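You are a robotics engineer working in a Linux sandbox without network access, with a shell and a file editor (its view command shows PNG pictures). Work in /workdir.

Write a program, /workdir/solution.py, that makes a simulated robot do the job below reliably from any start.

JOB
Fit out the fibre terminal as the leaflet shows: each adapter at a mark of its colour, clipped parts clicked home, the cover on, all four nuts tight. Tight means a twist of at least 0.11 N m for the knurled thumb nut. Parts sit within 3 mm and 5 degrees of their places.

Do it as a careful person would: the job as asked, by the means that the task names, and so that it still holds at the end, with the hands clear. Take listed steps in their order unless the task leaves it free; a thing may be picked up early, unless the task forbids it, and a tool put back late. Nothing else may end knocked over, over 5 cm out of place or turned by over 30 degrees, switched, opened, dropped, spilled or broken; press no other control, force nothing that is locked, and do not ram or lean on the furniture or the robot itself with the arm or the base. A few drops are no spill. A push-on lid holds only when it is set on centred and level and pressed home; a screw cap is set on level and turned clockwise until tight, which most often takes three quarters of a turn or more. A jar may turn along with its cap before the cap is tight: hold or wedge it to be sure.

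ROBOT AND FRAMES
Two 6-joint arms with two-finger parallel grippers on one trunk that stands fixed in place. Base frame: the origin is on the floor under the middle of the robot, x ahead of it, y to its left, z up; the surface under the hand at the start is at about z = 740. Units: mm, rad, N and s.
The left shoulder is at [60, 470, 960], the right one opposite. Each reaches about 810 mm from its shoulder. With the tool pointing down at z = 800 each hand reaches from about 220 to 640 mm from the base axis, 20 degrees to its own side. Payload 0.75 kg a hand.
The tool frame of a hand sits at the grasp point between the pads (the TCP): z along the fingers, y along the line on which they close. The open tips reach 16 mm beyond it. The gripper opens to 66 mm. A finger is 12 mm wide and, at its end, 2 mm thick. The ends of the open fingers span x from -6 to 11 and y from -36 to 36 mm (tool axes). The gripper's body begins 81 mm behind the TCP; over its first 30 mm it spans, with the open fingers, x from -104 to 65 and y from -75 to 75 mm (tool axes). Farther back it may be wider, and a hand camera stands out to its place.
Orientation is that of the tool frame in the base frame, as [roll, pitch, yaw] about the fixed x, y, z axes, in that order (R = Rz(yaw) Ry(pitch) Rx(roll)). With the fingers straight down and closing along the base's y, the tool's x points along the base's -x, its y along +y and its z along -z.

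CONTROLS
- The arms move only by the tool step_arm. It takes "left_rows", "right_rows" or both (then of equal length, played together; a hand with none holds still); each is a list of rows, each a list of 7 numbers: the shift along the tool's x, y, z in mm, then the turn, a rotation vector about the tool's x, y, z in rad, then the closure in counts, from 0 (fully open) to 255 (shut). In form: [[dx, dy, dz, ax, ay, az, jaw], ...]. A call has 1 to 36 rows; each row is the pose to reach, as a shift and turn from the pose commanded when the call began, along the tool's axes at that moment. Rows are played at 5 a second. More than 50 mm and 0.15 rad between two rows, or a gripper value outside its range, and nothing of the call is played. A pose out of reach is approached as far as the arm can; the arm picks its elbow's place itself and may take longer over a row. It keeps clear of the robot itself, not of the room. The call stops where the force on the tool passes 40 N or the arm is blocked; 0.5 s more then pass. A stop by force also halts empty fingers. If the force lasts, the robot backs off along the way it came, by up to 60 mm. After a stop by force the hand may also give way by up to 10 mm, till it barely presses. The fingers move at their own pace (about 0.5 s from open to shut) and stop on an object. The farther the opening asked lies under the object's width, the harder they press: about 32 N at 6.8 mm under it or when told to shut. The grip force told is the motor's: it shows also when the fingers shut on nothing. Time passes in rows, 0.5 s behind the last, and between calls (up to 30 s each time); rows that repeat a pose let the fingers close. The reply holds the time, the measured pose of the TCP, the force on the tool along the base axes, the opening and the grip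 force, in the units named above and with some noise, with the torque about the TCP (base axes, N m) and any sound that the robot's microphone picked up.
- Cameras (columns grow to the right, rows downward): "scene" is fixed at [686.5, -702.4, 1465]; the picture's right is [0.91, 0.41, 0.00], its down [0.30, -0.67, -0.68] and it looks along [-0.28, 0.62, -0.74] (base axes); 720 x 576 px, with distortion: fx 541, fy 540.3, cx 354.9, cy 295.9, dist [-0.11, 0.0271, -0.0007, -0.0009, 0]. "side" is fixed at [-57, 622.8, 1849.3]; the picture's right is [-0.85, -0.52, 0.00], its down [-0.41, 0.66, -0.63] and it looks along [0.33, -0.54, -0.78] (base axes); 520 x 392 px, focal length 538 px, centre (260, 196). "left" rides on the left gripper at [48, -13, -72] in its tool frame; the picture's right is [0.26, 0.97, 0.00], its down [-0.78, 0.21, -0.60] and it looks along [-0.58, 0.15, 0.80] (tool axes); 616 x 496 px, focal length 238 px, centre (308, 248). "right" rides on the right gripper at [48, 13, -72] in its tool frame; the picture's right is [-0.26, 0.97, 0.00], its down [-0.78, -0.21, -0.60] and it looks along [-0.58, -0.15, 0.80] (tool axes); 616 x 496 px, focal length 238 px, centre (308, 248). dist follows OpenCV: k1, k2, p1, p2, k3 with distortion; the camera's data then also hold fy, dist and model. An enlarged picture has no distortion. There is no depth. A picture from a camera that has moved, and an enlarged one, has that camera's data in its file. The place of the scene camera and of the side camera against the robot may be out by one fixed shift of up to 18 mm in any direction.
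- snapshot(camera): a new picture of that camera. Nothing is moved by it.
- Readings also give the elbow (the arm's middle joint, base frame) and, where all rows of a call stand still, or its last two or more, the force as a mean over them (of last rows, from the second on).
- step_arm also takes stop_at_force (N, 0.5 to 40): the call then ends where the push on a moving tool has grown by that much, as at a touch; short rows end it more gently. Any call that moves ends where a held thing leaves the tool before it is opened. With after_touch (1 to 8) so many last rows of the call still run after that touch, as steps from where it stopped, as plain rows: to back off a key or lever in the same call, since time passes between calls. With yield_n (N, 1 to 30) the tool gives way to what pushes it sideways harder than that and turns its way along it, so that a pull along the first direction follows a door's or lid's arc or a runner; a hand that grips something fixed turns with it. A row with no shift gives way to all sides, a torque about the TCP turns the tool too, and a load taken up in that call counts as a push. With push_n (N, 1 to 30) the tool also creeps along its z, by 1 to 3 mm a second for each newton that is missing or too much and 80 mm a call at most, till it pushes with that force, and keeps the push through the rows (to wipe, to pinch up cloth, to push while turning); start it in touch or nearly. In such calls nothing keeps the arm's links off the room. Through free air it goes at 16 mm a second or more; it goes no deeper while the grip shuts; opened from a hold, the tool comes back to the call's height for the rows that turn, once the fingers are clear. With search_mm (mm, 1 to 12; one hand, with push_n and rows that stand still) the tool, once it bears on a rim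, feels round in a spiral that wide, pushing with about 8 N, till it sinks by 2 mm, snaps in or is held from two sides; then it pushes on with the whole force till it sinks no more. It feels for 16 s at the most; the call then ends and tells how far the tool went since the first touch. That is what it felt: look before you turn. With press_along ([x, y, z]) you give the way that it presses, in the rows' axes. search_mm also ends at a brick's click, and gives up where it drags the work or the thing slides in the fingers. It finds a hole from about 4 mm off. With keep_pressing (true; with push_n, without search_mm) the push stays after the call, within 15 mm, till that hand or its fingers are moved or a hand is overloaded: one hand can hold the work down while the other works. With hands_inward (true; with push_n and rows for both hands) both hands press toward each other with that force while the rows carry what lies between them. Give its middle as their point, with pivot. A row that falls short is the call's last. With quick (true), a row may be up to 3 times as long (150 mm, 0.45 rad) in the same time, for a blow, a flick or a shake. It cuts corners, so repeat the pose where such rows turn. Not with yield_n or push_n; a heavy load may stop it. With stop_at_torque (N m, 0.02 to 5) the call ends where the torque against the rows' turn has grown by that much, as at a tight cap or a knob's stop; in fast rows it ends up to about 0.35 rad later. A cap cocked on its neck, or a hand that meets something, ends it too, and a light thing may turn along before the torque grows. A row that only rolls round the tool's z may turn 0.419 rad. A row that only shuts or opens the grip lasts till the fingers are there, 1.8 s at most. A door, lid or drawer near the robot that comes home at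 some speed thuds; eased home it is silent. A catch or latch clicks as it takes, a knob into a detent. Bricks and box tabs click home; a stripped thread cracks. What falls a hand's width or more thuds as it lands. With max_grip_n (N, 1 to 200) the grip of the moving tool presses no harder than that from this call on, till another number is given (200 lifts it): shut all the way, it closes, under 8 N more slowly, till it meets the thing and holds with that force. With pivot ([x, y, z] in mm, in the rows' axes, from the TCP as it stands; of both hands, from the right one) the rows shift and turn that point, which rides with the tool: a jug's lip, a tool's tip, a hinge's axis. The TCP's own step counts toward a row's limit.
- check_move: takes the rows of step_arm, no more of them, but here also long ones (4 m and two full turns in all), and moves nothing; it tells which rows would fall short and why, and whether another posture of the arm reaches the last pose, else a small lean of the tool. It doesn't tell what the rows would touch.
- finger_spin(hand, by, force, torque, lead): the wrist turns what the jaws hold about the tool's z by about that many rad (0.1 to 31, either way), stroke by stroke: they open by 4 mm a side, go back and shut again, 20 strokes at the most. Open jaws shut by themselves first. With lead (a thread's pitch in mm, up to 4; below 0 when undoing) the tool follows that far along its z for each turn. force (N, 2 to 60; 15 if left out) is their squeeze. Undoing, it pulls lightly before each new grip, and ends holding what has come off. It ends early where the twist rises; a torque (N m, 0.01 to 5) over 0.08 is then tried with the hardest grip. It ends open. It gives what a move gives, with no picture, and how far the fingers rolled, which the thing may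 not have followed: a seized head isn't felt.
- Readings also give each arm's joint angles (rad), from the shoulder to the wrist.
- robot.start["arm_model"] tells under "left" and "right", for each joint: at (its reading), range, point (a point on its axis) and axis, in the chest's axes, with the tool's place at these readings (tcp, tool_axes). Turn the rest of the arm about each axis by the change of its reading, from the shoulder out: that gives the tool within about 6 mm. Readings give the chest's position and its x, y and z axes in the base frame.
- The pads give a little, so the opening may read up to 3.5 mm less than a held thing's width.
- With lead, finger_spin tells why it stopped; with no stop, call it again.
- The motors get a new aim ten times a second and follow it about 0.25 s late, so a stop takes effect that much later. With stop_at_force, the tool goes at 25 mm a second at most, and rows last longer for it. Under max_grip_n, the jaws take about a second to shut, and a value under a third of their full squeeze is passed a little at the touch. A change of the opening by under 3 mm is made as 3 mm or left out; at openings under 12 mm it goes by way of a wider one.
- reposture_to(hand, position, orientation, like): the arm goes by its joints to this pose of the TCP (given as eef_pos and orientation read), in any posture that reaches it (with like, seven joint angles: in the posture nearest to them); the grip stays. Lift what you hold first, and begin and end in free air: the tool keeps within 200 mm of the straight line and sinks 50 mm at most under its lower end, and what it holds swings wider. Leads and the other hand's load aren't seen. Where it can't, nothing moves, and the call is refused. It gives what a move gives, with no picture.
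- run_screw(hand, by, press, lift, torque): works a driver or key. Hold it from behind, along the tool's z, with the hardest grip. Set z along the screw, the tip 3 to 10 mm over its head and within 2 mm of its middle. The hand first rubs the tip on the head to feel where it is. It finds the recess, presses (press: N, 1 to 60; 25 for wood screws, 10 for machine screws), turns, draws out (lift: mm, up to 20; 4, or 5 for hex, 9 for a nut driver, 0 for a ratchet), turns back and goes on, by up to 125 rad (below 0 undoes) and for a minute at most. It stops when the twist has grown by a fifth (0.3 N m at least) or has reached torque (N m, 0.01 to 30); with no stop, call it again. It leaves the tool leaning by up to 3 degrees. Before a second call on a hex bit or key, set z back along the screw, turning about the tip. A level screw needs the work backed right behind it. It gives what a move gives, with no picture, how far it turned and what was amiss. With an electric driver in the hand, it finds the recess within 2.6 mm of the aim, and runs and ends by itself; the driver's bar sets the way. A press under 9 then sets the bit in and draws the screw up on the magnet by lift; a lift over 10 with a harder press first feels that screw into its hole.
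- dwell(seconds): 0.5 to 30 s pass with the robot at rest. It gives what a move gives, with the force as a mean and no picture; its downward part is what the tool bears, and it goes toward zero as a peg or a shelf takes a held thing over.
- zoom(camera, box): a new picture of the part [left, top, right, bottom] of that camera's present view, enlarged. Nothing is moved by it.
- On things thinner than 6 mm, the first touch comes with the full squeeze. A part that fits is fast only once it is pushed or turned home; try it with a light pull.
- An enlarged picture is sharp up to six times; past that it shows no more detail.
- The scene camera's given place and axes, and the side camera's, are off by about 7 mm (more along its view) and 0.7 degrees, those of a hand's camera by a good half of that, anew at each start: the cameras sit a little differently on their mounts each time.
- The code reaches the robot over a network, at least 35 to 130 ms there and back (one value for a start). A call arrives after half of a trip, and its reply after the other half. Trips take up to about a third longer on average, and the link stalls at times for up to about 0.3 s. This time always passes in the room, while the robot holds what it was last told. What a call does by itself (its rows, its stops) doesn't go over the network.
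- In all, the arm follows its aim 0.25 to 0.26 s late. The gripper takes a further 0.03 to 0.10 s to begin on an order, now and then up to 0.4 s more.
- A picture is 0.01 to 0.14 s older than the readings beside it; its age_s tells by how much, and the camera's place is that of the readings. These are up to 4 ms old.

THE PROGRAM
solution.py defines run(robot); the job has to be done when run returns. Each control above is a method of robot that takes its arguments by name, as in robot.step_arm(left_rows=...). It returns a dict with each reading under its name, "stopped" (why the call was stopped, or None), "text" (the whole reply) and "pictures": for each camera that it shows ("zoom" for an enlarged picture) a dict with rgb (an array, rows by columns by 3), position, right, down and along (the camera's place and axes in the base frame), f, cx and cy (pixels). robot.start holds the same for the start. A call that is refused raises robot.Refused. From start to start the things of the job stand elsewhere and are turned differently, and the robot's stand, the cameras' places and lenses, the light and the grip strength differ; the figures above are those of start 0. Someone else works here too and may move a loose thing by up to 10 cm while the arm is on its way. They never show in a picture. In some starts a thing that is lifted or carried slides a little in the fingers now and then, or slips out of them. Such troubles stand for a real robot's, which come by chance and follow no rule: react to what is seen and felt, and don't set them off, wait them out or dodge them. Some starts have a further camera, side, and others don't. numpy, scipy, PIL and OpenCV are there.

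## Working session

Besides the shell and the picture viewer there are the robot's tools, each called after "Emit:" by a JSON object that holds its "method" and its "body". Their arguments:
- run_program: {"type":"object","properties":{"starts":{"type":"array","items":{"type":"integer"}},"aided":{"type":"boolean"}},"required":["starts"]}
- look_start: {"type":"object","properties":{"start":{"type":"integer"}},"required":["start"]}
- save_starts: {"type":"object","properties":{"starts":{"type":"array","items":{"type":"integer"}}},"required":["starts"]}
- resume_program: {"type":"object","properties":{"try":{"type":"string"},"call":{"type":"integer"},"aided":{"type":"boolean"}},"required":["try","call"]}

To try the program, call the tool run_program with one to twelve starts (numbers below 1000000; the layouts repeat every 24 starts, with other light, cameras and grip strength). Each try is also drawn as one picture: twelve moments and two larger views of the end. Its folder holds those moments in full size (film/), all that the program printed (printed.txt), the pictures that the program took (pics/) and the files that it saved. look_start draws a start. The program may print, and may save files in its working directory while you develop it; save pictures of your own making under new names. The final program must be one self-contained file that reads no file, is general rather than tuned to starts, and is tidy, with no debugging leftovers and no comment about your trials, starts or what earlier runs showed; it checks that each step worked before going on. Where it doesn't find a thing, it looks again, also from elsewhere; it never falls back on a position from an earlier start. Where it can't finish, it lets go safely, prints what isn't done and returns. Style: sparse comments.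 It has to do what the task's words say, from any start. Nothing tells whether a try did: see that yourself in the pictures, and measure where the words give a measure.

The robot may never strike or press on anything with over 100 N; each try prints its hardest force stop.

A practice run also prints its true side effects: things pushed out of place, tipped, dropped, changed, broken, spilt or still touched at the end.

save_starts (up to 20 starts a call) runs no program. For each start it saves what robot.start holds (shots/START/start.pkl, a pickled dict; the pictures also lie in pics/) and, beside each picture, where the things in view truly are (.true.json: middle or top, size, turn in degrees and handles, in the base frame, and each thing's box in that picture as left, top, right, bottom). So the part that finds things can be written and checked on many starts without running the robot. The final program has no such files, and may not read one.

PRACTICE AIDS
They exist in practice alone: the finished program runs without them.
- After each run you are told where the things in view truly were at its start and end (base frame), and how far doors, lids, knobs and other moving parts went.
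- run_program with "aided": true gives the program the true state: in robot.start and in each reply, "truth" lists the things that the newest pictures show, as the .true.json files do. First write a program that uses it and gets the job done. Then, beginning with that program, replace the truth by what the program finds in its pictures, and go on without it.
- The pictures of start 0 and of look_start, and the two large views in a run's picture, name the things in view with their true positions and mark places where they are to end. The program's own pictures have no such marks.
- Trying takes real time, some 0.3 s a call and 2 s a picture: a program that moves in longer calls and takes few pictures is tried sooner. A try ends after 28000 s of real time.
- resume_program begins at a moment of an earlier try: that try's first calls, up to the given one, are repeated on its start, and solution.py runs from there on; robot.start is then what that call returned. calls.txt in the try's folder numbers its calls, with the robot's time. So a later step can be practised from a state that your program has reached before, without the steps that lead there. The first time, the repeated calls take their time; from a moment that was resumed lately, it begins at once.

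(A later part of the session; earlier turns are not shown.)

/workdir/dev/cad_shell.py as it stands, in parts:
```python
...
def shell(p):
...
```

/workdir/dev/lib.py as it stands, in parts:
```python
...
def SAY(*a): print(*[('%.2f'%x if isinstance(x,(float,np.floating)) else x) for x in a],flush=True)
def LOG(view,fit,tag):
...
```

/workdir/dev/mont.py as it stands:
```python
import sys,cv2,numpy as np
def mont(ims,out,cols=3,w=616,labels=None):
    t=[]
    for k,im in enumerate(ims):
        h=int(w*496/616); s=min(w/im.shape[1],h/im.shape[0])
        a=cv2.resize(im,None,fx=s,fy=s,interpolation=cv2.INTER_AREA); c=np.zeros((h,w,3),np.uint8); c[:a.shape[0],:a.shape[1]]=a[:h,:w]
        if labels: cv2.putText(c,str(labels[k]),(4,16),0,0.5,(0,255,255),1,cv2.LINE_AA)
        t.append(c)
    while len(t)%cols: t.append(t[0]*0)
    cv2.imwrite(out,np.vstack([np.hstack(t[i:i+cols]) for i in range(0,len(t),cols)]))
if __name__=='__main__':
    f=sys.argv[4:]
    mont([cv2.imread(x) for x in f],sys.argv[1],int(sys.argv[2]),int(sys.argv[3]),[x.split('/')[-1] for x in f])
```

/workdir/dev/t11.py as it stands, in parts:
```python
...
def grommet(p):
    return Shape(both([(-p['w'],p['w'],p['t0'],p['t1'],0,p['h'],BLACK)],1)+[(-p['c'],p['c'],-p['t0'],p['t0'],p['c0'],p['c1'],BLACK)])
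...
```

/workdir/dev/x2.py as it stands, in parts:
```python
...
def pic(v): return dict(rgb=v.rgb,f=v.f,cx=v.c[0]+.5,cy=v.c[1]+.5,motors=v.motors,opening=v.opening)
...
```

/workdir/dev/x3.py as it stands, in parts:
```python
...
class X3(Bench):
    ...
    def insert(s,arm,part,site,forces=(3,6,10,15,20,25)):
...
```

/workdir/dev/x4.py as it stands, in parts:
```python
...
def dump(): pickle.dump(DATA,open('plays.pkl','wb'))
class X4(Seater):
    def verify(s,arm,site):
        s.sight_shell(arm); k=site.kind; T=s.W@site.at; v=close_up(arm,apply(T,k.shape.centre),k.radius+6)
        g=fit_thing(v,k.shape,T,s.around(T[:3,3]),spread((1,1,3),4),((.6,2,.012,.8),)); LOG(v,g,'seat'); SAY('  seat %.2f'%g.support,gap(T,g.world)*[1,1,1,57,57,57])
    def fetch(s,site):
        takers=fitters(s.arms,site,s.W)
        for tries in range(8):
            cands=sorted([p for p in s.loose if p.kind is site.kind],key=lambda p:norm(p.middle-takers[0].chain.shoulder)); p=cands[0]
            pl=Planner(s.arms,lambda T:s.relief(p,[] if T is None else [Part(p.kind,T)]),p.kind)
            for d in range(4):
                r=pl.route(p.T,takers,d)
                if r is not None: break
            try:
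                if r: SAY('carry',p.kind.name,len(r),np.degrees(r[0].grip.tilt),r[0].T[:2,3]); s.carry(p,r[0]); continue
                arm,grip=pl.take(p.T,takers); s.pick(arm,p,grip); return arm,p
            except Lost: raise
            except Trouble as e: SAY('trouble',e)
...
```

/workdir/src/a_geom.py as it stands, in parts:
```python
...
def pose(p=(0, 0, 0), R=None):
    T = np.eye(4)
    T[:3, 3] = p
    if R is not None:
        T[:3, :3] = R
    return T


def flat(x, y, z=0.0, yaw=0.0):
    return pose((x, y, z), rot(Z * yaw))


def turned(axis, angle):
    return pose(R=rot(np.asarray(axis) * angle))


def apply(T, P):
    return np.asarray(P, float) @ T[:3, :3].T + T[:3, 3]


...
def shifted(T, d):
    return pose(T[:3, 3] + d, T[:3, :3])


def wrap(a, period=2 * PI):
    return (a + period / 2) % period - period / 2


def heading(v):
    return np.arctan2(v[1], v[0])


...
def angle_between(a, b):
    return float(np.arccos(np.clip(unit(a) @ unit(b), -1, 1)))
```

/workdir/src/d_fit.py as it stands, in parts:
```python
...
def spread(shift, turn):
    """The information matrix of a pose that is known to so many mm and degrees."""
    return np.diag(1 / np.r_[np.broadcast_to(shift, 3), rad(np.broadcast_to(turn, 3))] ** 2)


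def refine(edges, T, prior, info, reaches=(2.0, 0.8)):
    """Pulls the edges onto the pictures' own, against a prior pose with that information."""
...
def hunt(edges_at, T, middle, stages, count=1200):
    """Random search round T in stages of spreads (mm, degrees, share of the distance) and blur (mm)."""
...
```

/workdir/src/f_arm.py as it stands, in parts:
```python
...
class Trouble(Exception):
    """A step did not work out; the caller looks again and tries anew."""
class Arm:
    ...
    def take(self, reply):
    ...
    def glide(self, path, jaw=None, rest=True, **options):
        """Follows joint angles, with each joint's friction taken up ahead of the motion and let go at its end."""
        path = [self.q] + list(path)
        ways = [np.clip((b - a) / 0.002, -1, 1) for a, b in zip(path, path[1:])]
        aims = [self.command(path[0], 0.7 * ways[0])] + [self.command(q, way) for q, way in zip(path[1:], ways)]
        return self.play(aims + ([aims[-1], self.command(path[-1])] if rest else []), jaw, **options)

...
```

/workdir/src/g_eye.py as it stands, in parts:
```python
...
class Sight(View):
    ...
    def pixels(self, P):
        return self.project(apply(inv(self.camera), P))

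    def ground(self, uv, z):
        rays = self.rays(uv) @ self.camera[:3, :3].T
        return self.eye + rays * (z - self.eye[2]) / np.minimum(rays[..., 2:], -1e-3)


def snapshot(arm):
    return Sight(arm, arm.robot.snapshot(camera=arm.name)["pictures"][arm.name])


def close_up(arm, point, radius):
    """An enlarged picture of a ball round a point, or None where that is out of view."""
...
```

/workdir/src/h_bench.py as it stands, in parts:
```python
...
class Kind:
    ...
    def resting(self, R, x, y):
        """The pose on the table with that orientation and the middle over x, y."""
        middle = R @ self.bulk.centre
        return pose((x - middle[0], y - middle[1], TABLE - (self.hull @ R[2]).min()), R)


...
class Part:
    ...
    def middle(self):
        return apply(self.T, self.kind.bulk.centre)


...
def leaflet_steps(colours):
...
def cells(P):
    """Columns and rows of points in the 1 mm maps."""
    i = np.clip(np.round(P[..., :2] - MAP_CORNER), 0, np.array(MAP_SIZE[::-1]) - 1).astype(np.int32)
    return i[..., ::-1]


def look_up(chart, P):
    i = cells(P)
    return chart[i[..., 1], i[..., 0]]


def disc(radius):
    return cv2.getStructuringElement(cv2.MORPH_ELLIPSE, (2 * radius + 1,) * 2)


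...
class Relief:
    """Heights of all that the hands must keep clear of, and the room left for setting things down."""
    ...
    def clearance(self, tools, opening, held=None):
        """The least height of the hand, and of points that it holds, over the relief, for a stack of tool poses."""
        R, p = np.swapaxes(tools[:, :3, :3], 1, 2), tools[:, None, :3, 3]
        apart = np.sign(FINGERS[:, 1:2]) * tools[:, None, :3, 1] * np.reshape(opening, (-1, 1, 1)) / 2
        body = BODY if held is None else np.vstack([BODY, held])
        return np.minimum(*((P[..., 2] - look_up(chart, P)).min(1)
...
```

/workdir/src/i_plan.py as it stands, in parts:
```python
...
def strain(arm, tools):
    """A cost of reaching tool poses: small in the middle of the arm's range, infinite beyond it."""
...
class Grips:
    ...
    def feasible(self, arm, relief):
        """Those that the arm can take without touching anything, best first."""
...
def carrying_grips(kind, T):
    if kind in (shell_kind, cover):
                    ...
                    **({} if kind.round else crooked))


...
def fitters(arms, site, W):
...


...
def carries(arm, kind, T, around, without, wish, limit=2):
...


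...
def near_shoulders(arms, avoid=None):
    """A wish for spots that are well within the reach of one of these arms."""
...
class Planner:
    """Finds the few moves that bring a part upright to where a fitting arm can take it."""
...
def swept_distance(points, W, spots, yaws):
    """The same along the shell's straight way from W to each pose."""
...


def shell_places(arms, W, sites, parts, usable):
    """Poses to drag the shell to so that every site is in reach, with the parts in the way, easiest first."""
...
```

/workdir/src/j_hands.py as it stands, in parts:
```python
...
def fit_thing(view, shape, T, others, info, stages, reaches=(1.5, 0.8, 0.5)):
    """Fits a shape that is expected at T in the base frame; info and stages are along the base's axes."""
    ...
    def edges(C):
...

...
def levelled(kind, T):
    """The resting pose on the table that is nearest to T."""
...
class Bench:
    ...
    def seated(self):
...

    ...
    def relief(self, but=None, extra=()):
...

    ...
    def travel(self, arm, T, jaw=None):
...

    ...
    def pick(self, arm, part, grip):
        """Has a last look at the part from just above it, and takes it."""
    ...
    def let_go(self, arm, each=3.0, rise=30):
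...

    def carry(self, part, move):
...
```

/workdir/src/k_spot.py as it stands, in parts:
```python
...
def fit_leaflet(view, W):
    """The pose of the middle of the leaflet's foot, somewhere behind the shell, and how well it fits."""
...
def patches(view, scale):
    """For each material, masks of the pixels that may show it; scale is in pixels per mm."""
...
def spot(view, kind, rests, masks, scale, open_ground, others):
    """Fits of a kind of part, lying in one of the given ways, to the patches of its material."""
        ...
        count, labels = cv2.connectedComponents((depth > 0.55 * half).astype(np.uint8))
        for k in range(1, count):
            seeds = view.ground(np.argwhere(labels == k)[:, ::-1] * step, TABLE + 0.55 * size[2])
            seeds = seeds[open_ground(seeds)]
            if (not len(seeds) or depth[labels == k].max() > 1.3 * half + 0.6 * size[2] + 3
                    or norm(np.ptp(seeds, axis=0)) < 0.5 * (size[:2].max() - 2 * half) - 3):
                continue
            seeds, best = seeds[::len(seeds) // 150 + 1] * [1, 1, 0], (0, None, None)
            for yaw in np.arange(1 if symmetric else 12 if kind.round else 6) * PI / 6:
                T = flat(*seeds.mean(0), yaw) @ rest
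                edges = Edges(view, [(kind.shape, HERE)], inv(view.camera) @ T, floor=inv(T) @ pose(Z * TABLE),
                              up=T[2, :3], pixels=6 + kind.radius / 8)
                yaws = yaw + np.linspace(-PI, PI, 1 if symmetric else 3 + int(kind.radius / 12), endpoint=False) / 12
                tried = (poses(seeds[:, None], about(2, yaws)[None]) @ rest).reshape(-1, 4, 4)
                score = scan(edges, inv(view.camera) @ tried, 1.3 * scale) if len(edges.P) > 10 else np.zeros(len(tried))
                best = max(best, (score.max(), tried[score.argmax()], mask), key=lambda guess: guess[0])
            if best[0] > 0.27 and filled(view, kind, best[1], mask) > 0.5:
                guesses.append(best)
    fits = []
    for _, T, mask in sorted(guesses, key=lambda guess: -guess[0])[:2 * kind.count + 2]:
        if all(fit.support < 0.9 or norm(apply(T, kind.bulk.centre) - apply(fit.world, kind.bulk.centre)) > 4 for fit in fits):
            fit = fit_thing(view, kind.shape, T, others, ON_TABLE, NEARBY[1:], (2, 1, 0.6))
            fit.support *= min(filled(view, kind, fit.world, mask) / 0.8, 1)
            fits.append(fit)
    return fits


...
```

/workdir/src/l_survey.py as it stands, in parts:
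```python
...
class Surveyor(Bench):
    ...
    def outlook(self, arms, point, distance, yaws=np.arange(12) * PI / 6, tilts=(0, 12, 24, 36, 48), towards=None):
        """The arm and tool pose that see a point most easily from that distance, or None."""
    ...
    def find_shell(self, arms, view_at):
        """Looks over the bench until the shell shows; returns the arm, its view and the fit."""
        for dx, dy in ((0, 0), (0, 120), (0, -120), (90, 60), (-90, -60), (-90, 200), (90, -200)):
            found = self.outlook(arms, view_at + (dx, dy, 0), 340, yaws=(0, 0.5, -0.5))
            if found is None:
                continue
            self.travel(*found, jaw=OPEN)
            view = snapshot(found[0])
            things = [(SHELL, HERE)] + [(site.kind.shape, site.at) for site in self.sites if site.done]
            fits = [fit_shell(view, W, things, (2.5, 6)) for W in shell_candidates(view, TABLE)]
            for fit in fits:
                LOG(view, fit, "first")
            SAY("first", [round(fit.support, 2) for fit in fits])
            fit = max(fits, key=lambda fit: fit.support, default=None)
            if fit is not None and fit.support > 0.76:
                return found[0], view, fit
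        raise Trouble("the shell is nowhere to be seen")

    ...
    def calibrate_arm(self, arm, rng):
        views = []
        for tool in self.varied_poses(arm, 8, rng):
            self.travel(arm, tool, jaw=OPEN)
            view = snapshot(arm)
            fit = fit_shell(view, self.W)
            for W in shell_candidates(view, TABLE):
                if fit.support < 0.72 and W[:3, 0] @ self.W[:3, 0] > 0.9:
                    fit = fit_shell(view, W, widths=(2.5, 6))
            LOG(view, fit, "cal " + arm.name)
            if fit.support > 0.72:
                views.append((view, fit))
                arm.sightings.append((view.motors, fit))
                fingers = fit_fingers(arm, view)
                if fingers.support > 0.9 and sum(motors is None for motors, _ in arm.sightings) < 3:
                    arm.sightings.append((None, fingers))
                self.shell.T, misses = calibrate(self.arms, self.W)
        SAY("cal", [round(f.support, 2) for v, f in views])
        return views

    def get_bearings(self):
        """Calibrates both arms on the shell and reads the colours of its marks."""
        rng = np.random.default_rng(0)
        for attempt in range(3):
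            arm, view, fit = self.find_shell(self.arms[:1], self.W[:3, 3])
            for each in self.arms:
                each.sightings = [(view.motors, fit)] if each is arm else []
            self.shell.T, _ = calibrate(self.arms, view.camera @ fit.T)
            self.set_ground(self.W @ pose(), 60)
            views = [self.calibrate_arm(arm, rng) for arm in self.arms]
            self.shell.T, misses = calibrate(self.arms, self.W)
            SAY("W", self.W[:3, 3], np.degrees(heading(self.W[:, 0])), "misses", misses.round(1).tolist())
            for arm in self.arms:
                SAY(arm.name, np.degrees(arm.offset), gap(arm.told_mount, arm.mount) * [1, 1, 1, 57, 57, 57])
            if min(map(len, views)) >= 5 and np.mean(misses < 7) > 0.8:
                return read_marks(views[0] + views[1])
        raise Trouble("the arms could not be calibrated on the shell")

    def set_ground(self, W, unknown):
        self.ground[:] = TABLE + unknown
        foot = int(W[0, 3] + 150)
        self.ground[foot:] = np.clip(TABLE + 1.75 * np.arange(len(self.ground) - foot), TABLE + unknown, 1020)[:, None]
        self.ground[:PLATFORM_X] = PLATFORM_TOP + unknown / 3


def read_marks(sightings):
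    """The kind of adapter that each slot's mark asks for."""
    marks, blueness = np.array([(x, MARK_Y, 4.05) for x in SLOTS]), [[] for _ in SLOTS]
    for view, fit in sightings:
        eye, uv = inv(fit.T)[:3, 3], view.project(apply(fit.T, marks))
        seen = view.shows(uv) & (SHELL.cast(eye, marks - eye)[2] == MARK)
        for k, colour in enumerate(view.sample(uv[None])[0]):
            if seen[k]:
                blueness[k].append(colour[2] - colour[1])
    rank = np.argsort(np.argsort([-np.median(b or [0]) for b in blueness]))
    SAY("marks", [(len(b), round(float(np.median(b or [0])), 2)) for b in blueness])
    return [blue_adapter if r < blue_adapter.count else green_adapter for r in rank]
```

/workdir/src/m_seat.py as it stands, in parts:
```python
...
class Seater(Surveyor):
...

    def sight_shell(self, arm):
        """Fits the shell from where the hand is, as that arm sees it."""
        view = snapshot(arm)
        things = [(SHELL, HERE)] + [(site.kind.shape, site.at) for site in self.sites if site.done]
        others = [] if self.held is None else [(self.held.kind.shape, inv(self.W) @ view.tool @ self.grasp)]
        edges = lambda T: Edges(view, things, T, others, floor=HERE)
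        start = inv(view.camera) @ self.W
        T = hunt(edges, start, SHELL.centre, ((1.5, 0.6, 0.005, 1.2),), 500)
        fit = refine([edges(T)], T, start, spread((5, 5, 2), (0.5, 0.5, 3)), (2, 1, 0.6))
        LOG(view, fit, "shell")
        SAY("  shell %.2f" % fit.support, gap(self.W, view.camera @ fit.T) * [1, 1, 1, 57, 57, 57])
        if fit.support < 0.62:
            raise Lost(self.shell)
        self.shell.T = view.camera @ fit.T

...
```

```bash
cd /workdir && python3 - <<'E'
p='/workdir/src/k_spot.py'; s=open(p).read()
s=s.replace("for yaw in np.arange(1 if symmetric else 12 if kind.round else 6) * PI / 6:","for yaw in np.arange(1 if symmetric else 6 if kind.flips or abs(R[2, 2]) > 0.9 else 12) * PI / 6:")
s=s.replace("fit = fit_thing(view, kind.shape, T, others, ON_TABLE, NEARBY[1:], (2, 1, 0.6))","fit = fit_thing(view, kind.shape, T, others, ON_TABLE, [((1.2, 1.2, 0.3), (0.1, 0.1, 3), 0.004, 1.0)], (2, 1, 0.6))")
s+='''

def rests_of(kind, fallen):
    """The ways in which a part may lie: as laid out, or after a fall."""
    usual = {grommet: ON_SIDE[:1], splitter: [np.eye(3), ON_SIDE[0]]}.get(kind, [np.eye(3)])
    if not fallen or kind is cover:
        return usual
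    sides = [] if kind is deck else ON_SIDE[:1] + ([] if kind.round or kind.radius > 20 else [rot(Y * PI / 2)])
    return [np.eye(3)] + sides + ([] if kind.flips else [rot(X * PI)])


def overlap(a, b):
    """Whether the middle of either part lies within the other."""
    def within(point, part):
        off = np.abs((point - part.middle) * [1, 1, 0] @ part.T[:3, :3])
        return (off < part.kind.bulk.size / 2 + 2).all()
    return within(a.middle, b) or within(b.middle, a)
'''
open(p,'w').write(s)
p='/workdir/src/l_survey.py'; s=open(p).read()
a=s.index("    def set_ground("); b=s.index("def read_marks")
s=s[:a]+'''    def set_ground(self, leaflet, width, unknown):
        """Charts the platform and the leaflet, with a margin of height for things not yet found."""
        x, y = np.meshgrid(*(np.arange(n) + c for n, c in zip(MAP_SIZE[::-1], MAP_CORNER)), indexing="ij")
        local = apply(inv(leaflet), np.stack([x, y, 0 * x], -1))
        slope = np.clip(1.75 * (local[..., 0] + 8), 0, 280) * (np.abs(local[..., 1]) < width / 2)
        self.ground[:] = TABLE + np.maximum(slope, unknown)
        self.ground[:PLATFORM_X] = PLATFORM_TOP + unknown / 3

    def find_leaflet(self):
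        for dy in (0, 90, -90):
            found = self.outlook(self.arms, self.W[:3, 3] + (220, dy, 0), 400, yaws=(0,))
            if found is not None:
                self.travel(*found, jaw=OPEN)
                leaflet, score = fit_leaflet(snapshot(found[0]), self.W)
                SAY("leaflet", leaflet[:2, 3], np.degrees(heading(leaflet[:, 0])), score)
                if score > 0.4:
                    return leaflet, 470
        return flat(self.W[0, 3] + 190, self.W[1, 3]), 2000

    def look_for(self, kinds, point, fallen=False, distance=400):
        """Parts of these kinds that show round a point and are not known yet, each with its support."""
        found = self.outlook(self.arms, point, distance, yaws=(0, 0.3, -0.3))
        found = found or self.outlook(self.arms, point, distance - 70)
        if found is None:
            return []
        self.travel(*found, jaw=OPEN)
        view = close_up(found[0], point, 0.34 * distance)
        scale = view.f / norm(point - view.eye)
        masks, known = patches(view, scale), self.relief().fine

        def open_ground(P):
            sight = P[:, None] + (view.eye - P)[:, None] * np.linspace(0, 0.6, 12)[:, None]
            hidden = (look_up(known, sight) > np.maximum(sight[..., 2], self.ground.min()) + 1).any(1)
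            return ~hidden & (P[:, 0] < 780) & (np.abs(P[:, 1]) < 620)

        others = self.around(point, within=200)
        fits = [(kind, fit) for kind in kinds
                for fit in spot(view, kind, rests_of(kind, fallen), masks[kind.shape.material[0]], scale, open_ground, others)]
        return [(fit.support, Part(kind, levelled(kind, fit.world))) for kind, fit in fits if fit.support > 0.62]

    def missing(self):
        kinds = [part.kind for part in self.loose + self.seated()]
        return [kind for kind in LOOSE if kinds.count(kind) < kind.count]

    def adopt(self, candidates, least):
        for support, part in sorted(candidates, key=lambda c: -c[0]):
            if support > least and part.kind in self.missing() and not any(overlap(part, other) for other in self.loose):
                self.loose.append(part)
                SAY("found", part.kind.name, support, part.middle, part.T[2, :3])

    def tiles(self, shift):
        """Points to look at that cover the bench, in a winding order."""
        xs, ys = np.array([280, 450, 620]) + 85 * shift, np.arange(-300, 301 + 100 * shift, 200) - 100 * shift
        return [np.array([min(x, 660), self.centre_y + y, TABLE]) for k, y in enumerate(ys) for x in xs[::(-1) ** k]]

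    def survey(self):
        self.centre_y, leaflet = self.W[1, 3], self.find_leaflet()
        self.set_ground(*leaflet, 45)
        candidates = sum((self.look_for(LOOSE, point) for point in self.tiles(0)), [])
        self.adopt(candidates, 0.75)
        for point in self.tiles(-0.6) + self.tiles(1):
            if self.missing():
                candidates += self.look_for(self.missing(), point, distance=360)
                self.adopt(candidates, 0.75)
        self.adopt(candidates, 0.62)
        self.set_ground(*leaflet, 0)
        middles = np.array([part.middle for part in self.loose + [self.shell]])
        cv2.fillConvexPoly(self.usable, cv2.convexHull(cells(middles).copy()), 1)
        self.usable = cv2.dilate(self.usable, disc(12))


'''+s[b:]
s=s.replace("            self.set_ground(self.W @ pose(), 60)\n","            self.set_ground(flat(self.W[0, 3] + 160, 0), 2000, 60)\n")
s=s.replace('''        rng = np.random.default_rng(0)
        for attempt in range(3):''','''        rng = np.random.default_rng(0)
        self.shell.T = flat(420, -70, TABLE)
        self.set_ground(flat(560, 0), 2000, 75)
        for attempt in range(3):''')
s=s.replace('''            for fit in fits:
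                LOG(view, fit, "first")
''','').replace('''            LOG(view, fit, "cal " + arm.name)
''','')
open(p,'w').write(s)
E
cat > src/n_job.py <<'E'


# ---------------------------------------------------------------- the job

class Job(Seater):
    def planner(self, part):
        return Planner(self.arms, lambda T: self.relief(part, [] if T is None else [Part(part.kind, T)]), part.kind)

    def shell_grip(self, goal):
        """An arm and grip with which the shell can be taken here and let go at the goal."""
        options = []
        for arm in self.arms:
            grips = carrying_grips(shell_kind, self.W).feasible(arm, self.relief())
            if len(grips):
                ends = goal @ inv(self.W) @ grips.tools
                cost = grips.cost + strain(arm, ends) + 9 * (np.abs(arm.chain.ik(ends) - arm.chain.ik(grips.tools))[:, 5] > 2.5)
                cost[Relief(self.ground, self.usable, []).clearance(ends, grips.opening) < 3] = np.inf
                options.append((cost.min(), arm, grips[cost.argmin()]))
        cost, arm, grip = min(options, key=lambda option: option[0], default=(np.inf, None, None))
        return (arm, grip) if cost < 6 else None

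    def clearing(self, part, goal):
        """The best move that takes a part out of the shell's way."""
        def in_the_way(spots):
            return swept_distance(spots, self.W, goal[None, :2, 3], yaws)[0] < 16 + part.kind.radius

        yaws = np.array([heading(self.W[:, 0]) + wrap(heading(goal[:, 0]) - heading(self.W[:, 0]))])
        around, without = self.relief(), self.relief(part, [Part(shell_kind, goal)])
        moves = [move for arm in self.arms
                 for move in carries(arm, part.kind, part.T, around, without, near_shoulders(self.arms, in_the_way))]
        return min(moves, key=lambda move: move.cost, default=None)

    def place_shell(self):
        """Draws the shell to where every site is within reach, after clearing its way."""
        sites = [site for site in self.sites if not site.done]
        for goal, blockers in shell_places(self.arms, self.W, sites, self.loose, self.usable)[:60]:
            if not all(fitters(self.arms, site, goal) for site in sites):
                continue
            if np.allclose(goal[:2], self.W[:2], atol=0.5):
                return
            found = self.shell_grip(goal)
            if found and all(self.clearing(part, goal) for part in blockers):
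                break
        else:
            raise Trouble("there is no place for the shell within reach")
        SAY("shell goal", goal[:2, 3], np.degrees(heading(goal[:, 0])), [part.kind.name for part in blockers])
        for part in blockers:
            move = self.clearing(part, goal)
            if move is None:
                raise Trouble("the shell's way cannot be cleared")
            self.carry(part, move)
        arm, grip = found
        self.pick(arm, self.shell, grip)
        start, turn = self.W, wrap(heading(goal[:, 0]) - heading(self.W[:, 0]))
        count = int(max(norm((goal - start)[:2, 3]) / 9, abs(turn) / 0.06)) + 2
        way = [shifted(start, (goal - start)[:3, 3] * s + Z * 3) @ turned(Z, turn * s) for s in np.linspace(0, 1, count)]
        arm.glide([arm.chain.ik(W @ inv(self.grasp)) for W in way + way[-1:] + [shifted(way[-1], -Z * 3.5)]])
        self.shell.T = levelled(shell_kind, arm.tool @ self.grasp)
        self.let_go(arm, rise=70)
        self.sight_shell(arm, wide=True)

    def fetch(self, site):
        """Takes a part for the site, after setting it upright and within reach if need be; returns the arm."""
        takers = fitters(self.arms, site, self.W)
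        for _ in range(6):
            parts = sorted((part for part in self.loose if part.kind is site.kind),
                           key=lambda part: norm(part.middle - self.W[:3, 3]))
            routes = ((part, self.planner(part).route(part.T, takers, depth)) for depth in range(5) for part in parts)
            part, route = next((pair for pair in routes if pair[1] is not None), (None, None))
            if part is None:
                raise Trouble("no " + site.kind.name + " can be taken")
            if not route:
                arm, grip = self.planner(part).take(part.T, takers)
                self.pick(arm, part, grip)
                return arm
            SAY("carry", part.kind.name, len(route), np.degrees(route[0].grip.tilt), route[0].T[:2, 3])
            self.carry(part, route[0])
        raise Trouble("the " + site.kind.name + " could not be set upright within reach")
E
python3 - <<'E'
p='/workdir/src/m_seat.py'; s=open(p).read()
s=s.replace("def sight_shell(self, arm):","def sight_shell(self, arm, wide=False):")
s=s.replace('''        T = hunt(edges, start, SHELL.centre, ((1.5, 0.6, 0.005, 1.2),), 500)
        fit = refine([edges(T)], T, start, spread((5, 5, 2), (0.5, 0.5, 3)), (2, 1, 0.6))
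''','''        for stages in ([(1.5, 0.6, 0.005, 1.2)], [((9, 9, 1), (0.2, 0.2, 4), 0.003, 2.2), (2, 0.8, 0.005, 1.2)]):
            T = hunt(edges, start, SHELL.centre, stages, 500 if len(stages) == 1 else 3000)
            fit = refine([edges(T)], T, start, spread((20, 20, 2), (0.5, 0.5, 8)), (2, 1, 0.6))
            if fit.support > 0.72:
                break
''').replace(", wide=False):","):")
open(p,'w').write(s)
p='/workdir/src/n_job.py'; s=open(p).read()
s=s.replace(", wide=True)",")")
open(p,'w').write(s)
E
sed -i 's/class X4(Seater)/class X4(Job)/; s/def fetch(s,site)/def fetch0(s,site)/' dev/x4.py
cat > solution.py <<'E'
import sys; sys.path.insert(0,'/workdir/dev')
from x4 import *
from x2 import pic
import traceback
def run(robot):
    b=X4(robot); log=[]
    try:
        b.sites=leaflet_steps(b.get_bearings()); b.survey(); SAY('missing',[k.name for k in b.missing()])
        for p in b.loose:
            if p.kind is grommet:
                for side in(1,-1):
                    f=b.outlook(b.arms,p.middle,170,tilts=(35,45,55),towards=heading(-side*p.T[:3,2]))
                    if f is None: SAY('no outlook'); continue
                    arm,T=f; b.travel(arm,T,jaw=OPEN); v=close_up(arm,p.middle,22); log.append((p.T,arm.name,pic(v)))
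                    fs=[fit_thing(v,GROMMET,H,[],ON_TABLE,NEARBY) for H in(p.T,grommet.resting(rot(Z*PI)@p.T[:3,:3],*p.middle[:2]))]
                    for f in fs: LOG(v,f,'grom')
                    SAY('grommet',p.middle,np.degrees(heading(p.T[:3,0])),side,[round(f.support,2) for f in fs])
        for i in range(4):
            try: b.place_shell(); break
            except Lost: raise
            except Trouble as e: SAY('trouble',e)
        SAY('W',b.W[:3,3],np.degrees(heading(b.W[:,0])),[len(fitters(b.arms,s,b.W)) for s in b.sites])
    except Exception: traceback.print_exc(file=sys.stdout)
    for a in b.arms: a.robot=None; a.sightings=[]
    b.robot=None
    pickle.dump((b.arms,b.W,log),open('log.pkl','wb')); pickle.dump(b,open('state.pkl','wb'))
E
```

```text
(no output)
```

Emit:
{"method": "run_program", "body": {"starts": [3,8]}}

```text
start 3: the program ran to its end; ended at 244 s after 93 calls; force stops 0; side effects: none; picture: runs/020_start3/film.png
truly, at the start (base frame, mm): terminal shell middle [461.0, -176.0, 764.0], turned -91.0 degrees; cable clamp middle [581.0, 45.0, 744.0], turned 78.0 degrees; splice deck middle [483.0, 61.0, 745.0], turned 96.0 degrees; clear terminal cover middle [486.0, -431.0, 757.0], turned 173.0 degrees; blue adapter middle [410.0, -3.0, 745.0], turned -74.0 degrees; blue adapter middle [294.0, -266.0, 745.0], turned 46.0 degrees; green adapter middle [295.0, -133.0, 745.0], turned -126.0 degrees; green adapter middle [313.0, -457.0, 745.0], turned -3.0 degrees; blue adapter middle [278.0, -199.0, 745.0], turned -1.0 degrees; green adapter middle [344.0, -241.0, 745.0], turned 29.0 degrees; cable grommet middle [591.0, -125.0, 746.0], turned 147.0 degrees; cable grommet middle [324.0, -354.0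, 746.0], turned 104.0 degrees; fibre spool middle [305.0, 98.0, 748.0], turned 164.0 degrees; fibre spool middle [385.0, 131.0, 748.0], turned 42.0 degrees; splitter module middle [326.0, -12.0, 746.0], turned -2.0 degrees; knurled thumb nut middle [620.0, -187.0, 747.0], turned 167.0 degrees
truly, at the end (base frame, mm): terminal shell middle [440.0, -225.0, 764.0], turned -91.0 degrees; cable clamp middle [581.0, 45.0, 744.0], turned 78.0 degrees; splice deck middle [483.0, 61.0, 745.0], turned 96.0 degrees; clear terminal cover middle [486.0, -431.0, 757.0], turned 173.0 degrees; blue adapter middle [410.0, -3.0, 745.0], turned -74.0 degrees; blue adapter middle [294.0, -266.0, 745.0], turned 46.0 degrees; green adapter middle [295.0, -133.0, 745.0], turned -126.0 degrees; green adapter middle [313.0, -457.0, 745.0], turned -3.0 degrees; blue adapter middle [278.0, -199.0, 745.0], turned -1.0 degrees; green adapter middle [344.0, -241.0, 745.0], turned 29.0 degrees; cable grommet middle [591.0, -125.0, 746.0], turned 147.0 degrees; cable grommet middle [324.0, -354.0, 746.0], turned 104.0 degrees; fibre spool middle [305.0, 98.0, 748.0], turned 164.0 degrees; fibre spool middle [385.0, 131.0, 748.0], turned 42.0 degrees; splitter module middle [326.0, -12.0, 746.0], turned -2.0 degrees; knurled thumb nut middle [620.0, -187.0, 747.0], turned 167.0 degrees
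first [0.53, 0.84]
cal [0.9, 0.83, 0.91, 0.87, 0.8, 0.81, 0.87, 0.77]
cal [0.84, 0.89, 0.81, 0.85, 0.8, 0.88, 0.83, 0.79]
W [ 461.85 -175.43  739.11] -90.91 misses [1.3, 1.2, 0.7, 2.0, 1.0, 3.1, 0.9, 2.1, 2.3, 1.6, 1.8, 2.6, 1.4, 0.8, 1.8, 1.2, 0.6, 1.4, 2.1, 4.4, 3.0, 0.9, 2.3]
right [ 1.57  0.3  -0.14 -3.8  -0.77 -4.54] [ 1.37  1.35 -1.51  0.31 -0.13  0.05]
left [-0.54  0.21  0.06  1.93 -0.37 -1.02] [-0.41 -0.48 -0.4  -0.32 -0.16  0.07]
marks [(13, 0.34), (15, 0.36), (14, -0.43), (15, -0.44), (15, 0.39), (12, -0.44)]
leaflet [ 702.75 -162.48] -3.29 0.63
found nut 0.99 [ 645.44 -243.86  746.88] [-0. -0.  1.]
found nut 0.98 [ 620.61 -186.86  746.88] [-0. -0.  1.]
found nut 0.98 [ 570.42 -279.72  746.88] [-0. -0.  1.]
found holder 0.98 [340.93 -86.67 747.35] [-0. -0.  1.]
found nut 0.97 [ 641.24 -116.32  746.88] [ 0. -0.  1.]
found blue adapter 0.97 [411.37  -2.78 745.  ] [-0. -0.  1.]
found cover 0.97 [ 486.99 -431.59  756.7 ] [0. 0. 1.]
found blue adapter 0.95 [ 278.11 -200.58  745.  ] [-0.  0.  1.]
found deck 0.94 [482.34  60.52 745.23] [-0. -0.  1.]
found blue adapter 0.93 [ 294.98 -267.67  745.  ] [-0.  0.  1.]
found grommet 0.93 [ 324.75 -354.82  745.45] [ 0.  1. -0.]
found grommet 0.91 [ 591.04 -124.9   745.45] [0. 1. 0.]
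found green adapter 0.91 [ 344.65 -242.01  745.  ] [ 0. -0.  1.]
found clamp 0.90 [582.22  45.93 743.83] [ 0. -0.  1.]
found holder 0.89 [367.12  65.84 747.35] [ 0. -0.  1.]
found green adapter 0.87 [ 296.01 -134.56  745.  ] [-0.  0.  1.]
found green adapter 0.85 [ 314.11 -457.79  745.  ] [0. 0. 1.]
found spool 0.85 [385.39 132.31 748.42] [ 0. -0.  1.]
found spool 0.85 [304.73  98.28 748.42] [-0.  0.  1.]
found splitter 0.83 [327.05 -11.56 746.  ] [ 0.  1. -0.]
missing []
no outlook
grommet [ 324.75 -354.82  745.45] -76.25 -1 [0.99, 0.99]
no outlook
grommet [ 591.04 -124.9   745.45] 147.73 -1 [0.92, 0.96]
shell goal [ 441.85 -225.43] -90.91 []
   dry [-1.87  2.41  1.78 -0.29  0.1  -0.13]
   dry [ 0.39 -1.84 -1.27  0.09 -0.12 -0.07]
   dry [ 1.12 -0.78 -0.09 -0.03  0.    0.01]
pick shell right miss [ 0.97 -1.29 -0.32] z -1.06 change [-0.26 -0.47  0.89]
  opening 11.60 12.00
  shell 0.88 [ 0.33 -0.71 -1.27 -0.14  0.12  0.04]
W [ 440.77 -224.65  738.73] -90.75 [1, 1, 1, 1, 1, 1, 1, 1, 1, 1, 1, 1, 1, 1, 1, 1, 1, 1, 1, 1]

start 8: the program ran to its end; ended at 232 s after 91 calls; force stops 0; side effects: none; picture: runs/020_start8/film.png
truly, at the start (base frame, mm): terminal shell middle [425.0, -151.0, 764.0], turned -94.0 degrees; cable clamp middle [237.0, 33.0, 744.0], turned -140.0 degrees; splice deck middle [493.0, 213.0, 745.0], turned -78.0 degrees; clear terminal cover middle [428.0, -386.0, 757.0], turned -5.0 degrees; blue adapter middle [352.0, 130.0, 745.0], turned 132.0 degrees; blue adapter middle [267.0, -144.0, 745.0], turned -97.0 degrees; green adapter middle [427.0, 28.0, 745.0], turned 176.0 degrees; green adapter middle [235.0, -276.0, 745.0], turned -99.0 degrees; blue adapter middle [268.0, -222.0, 745.0], turned -97.0 degrees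; green adapter middle [313.0, -97.0, 745.0], turned -77.0 degrees; cable grommet middle [316.0, -258.0, 746.0], turned -157.0 degrees; cable grommet middle [214.0, -155.0, 746.0], turned -102.0 degrees; fibre spool middle [343.0, 188.0, 748.0], turned -66.0 degrees; fibre spool middle [545.0, -2.0, 748.0], turned -61.0 degrees; splitter module middle [310.0, -29.0, 746.0], turned 93.0 degrees; knurled thumb nut middle [552.0, 97.0, 747.0], turned 37.0 degrees
truly, at the end (base frame, mm): terminal shell middle [414.0, -181.0, 764.0], turned -94.0 degrees; cable clamp middle [237.0, 33.0, 744.0], turned -140.0 degrees; splice deck middle [493.0, 213.0, 745.0], turned -78.0 degrees; clear terminal cover middle [428.0, -386.0, 757.0], turned -5.0 degrees; blue adapter middle [352.0, 130.0, 745.0], turned 132.0 degrees; blue adapter middle [267.0, -144.0, 745.0], turned -97.0 degrees; green adapter middle [427.0, 28.0, 745.0], turned 176.0 degrees; green adapter middle [235.0, -276.0, 745.0], turned -99.0 degrees; blue adapter middle [268.0, -222.0, 745.0], turned -97.0 degrees; green adapter middle [313.0, -97.0, 745.0], turned -77.0 degrees; cable grommet middle [316.0, -258.0, 746.0], turned -157.0 degrees; cable grommet middle [214.0, -155.0, 746.0], turned -102.0 degrees; fibre spool middle [343.0, 188.0, 748.0], turned -66.0 degrees; fibre spool middle [545.0, -2.0, 748.0], turned -61.0 degrees; splitter module middle [310.0, -29.0, 746.0], turned 93.0 degrees; knurled thumb nut middle [552.0, 97.0, 747.0], turned 37.0 degrees
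first [0.64, 0.89]
cal [0.9, 0.85, 0.9, 0.82, 0.9, 0.83, 0.83, 0.92]
cal [0.81, 0.81, 0.93, 0.82, 0.81, 0.9, 0.9, 0.85]
W [ 427.36 -147.07  740.6 ] -93.92 misses [1.5, 0.5, 1.1, 2.2, 1.1, 0.5, 2.0, 0.4, 2.0, 1.7, 1.7, 1.2, 1.2, 0.9, 1.3, 0.9, 0.5, 1.1, 2.0, 3.3, 2.9, 0.7, 1.8]
right [ 0.22  0.06 -0.45  1.01 -0.93  3.15] [ 1.06 -1.78 -0.26  0.01 -0.25 -0.25]
left [-0.02  0.22 -0.14  1.77  0.68  3.14] [ 0.04 -1.32  5.53  0.01 -0.05 -0.13]
marks [(14, 0.46), (16, 0.48), (16, -0.31), (15, -0.33), (15, 0.52), (14, -0.33)]
leaflet [ 665.86 -108.57] -0.21 0.59
found nut 0.99 [551.59 101.64 746.88] [ 0. -0.  1.]
found nut 0.99 [ 588.02 -201.64  746.88] [-0.  0.  1.]
found nut 0.98 [ 586.45 -108.71  746.88] [ 0. -0.  1.]
found blue adapter 0.98 [ 270.02 -141.66  745.  ] [-0. -0.  1.]
found holder 0.97 [ 317.29 -149.31  747.35] [-0.  0.  1.]
found deck 0.96 [492.73 217.16 745.23] [-0. -0.  1.]
found nut 0.96 [ 537.27 -247.9   746.88] [ 0. -0.  1.]
found holder 0.95 [440.24 123.19 747.35] [0. 0. 1.]
found grommet 0.94 [ 216.24 -152.66  745.45] [-0.  1.  0.]
found green adapter 0.94 [ 238.12 -274.35  745.  ] [-0. -0.  1.]
found blue adapter 0.94 [352.   131.74 745.  ] [-0. -0.  1.]
found grommet 0.93 [ 319.92 -255.76  745.45] [ 0.  1. -0.]
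found clamp 0.93 [237.2   34.22 743.83] [-0.  0.  1.]
found green adapter 0.92 [429.22  32.35 745.  ] [0. 0. 1.]
found blue adapter 0.91 [ 271.5  -220.41  745.  ] [-0. -0.  1.]
found cover 0.91 [ 433.07 -382.69  756.7 ] [ 0. -0.  1.]
found green adapter 0.89 [316.21 -93.19 745.  ] [0. 0. 1.]
found spool 0.85 [341.83 189.34 748.43] [0. 0. 1.]
found splitter 0.81 [311.49 -25.81 746.  ] [0. 1. 0.]
found spool 0.80 [546.86   2.28 748.43] [0. 0. 1.]
missing []
grommet [ 216.24 -152.66  745.45] 78.16 1 [0.97, 0.97]
no outlook
grommet [ 319.92 -255.76  745.45] -157.39 1 [0.99, 1.0]
grommet [ 319.92 -255.76  745.45] -157.39 -1 [0.97, 0.99]
shell goal [ 417.36 -177.07] -93.92 []
   dry [-2.13  0.42 -0.37  0.06 -0.03  0.13]
   dry [-0.05  2.12 -0.2  -0.38  0.06 -0.16]
   dry [-0.1  -0.54  2.03 -0.11 -0.07 -0.21]
pick shell right miss [ 1.01 -2.31 -0.32] z 0.49 change [-0.33 -0.02 -0.6 ]
  opening 11.00 12.00
  shell 0.89 [ 0.27 -0.46  0.42  0.01 -0.12  0.37]
W [ 416.42 -176.47  740.42] -93.56 [1, 1, 1, 1, 1, 1, 1, 1, 1, 1, 1, 1, 1, 1, 1, 1, 1, 1, 1, 1]
```

```bash
cd /workdir/dev && cat > t22.py <<'E'
from lib import *
from t9 import sight
def load(run):
    arms,W,log=pickle.load(open(run+'/log.pkl','rb')); A={a.name:a for a in arms}
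    return [(T,sight(A[n],p)) for T,n,p in log]
if __name__=='__main__':
  ims=[]
  for r in sys.argv[1:]:
    for T,v in load(r):
        c=v.pixels(apply(T,GROMMET.centre)); im=cv2.getRectSubPix(v.rgb[:,:,::-1].copy(),(260,260),tuple(c)).astype(float)
        ims.append(np.clip(im*2.2,0,255).astype(np.uint8)); print(np.degrees(angle_between(v.eye-T[:3,3],Z)).round(),end=' ')
  mont(ims,'/tmp/m.jpg',5,380,[str(i) for i in range(len(ims))])
E
python3 t22.py ../runs/020_start3 ../runs/020_start8
```

```text
26.0 37.0 31.0 33.0 28.0 
```

View /tmp/m.jpg

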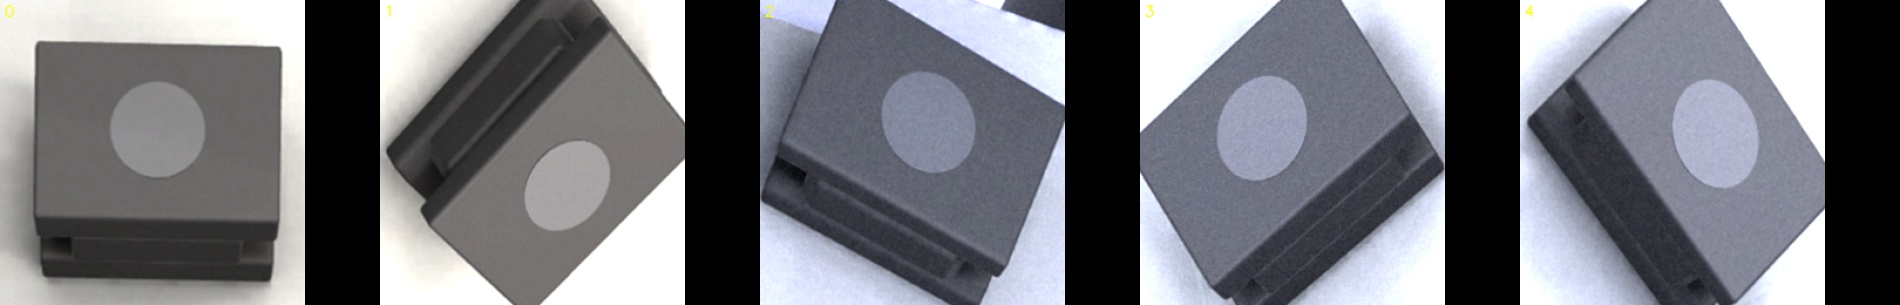

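```bash
cd /workdir/dev && cat > t23.py <<'E'
from t22 import *
ims=[]
def side_map(v,T):
    e=apply(inv(T),v.eye); z=15 if e[2]>7.5 else 0
    x,y=np.meshgrid(np.arange(-13,13,.06),np.arange(9,-8,-.06)); P=apply(T,np.stack([x,y,0*x+z],-1))
    im=cv2.remap(cv2.GaussianBlur(v.rgb,(0,0),1.2),v.pixels(P).astype(np.float32),None,cv2.INTER_LINEAR).mean(2)
    lo,hi=np.percentile(im[70:230,50:380],[1,99]); return cv2.cvtColor(np.clip((im-lo)/(hi-lo)*230+10,0,255).astype(np.uint8),cv2.COLOR_GRAY2BGR)
for r in sys.argv[1:]:
    for T,v in load(r):
        f=fit_thing(v,GROMMET,T,[],ON_TABLE,NEARBY); ims.append(side_map(v,f.world))
mont(ims,'/tmp/m.jpg',3,430,[str(i) for i in range(len(ims))])
log=pickle.load(open('/workdir/runs/011_start3/log.pkl','rb')); print([(i,d['kind']) for i,d in enumerate(log) if 'grom' in d['kind']])
sel=[d for d in log if 'grom' in d['kind']]
mont([(255*(d['pic']['rgb'][:,:,::-1]/255.)**0.5).astype(np.uint8) for d in sel],'/tmp/m2.jpg',4,400,[str(i) for i in range(len(sel))])
E
python3 t23.py ../runs/020_start3 ../runs/020_start8
```

```text
[(4, 'grommet'), (5, 'grommet'), (6, 'grommet'), (7, 'grommet')]
```

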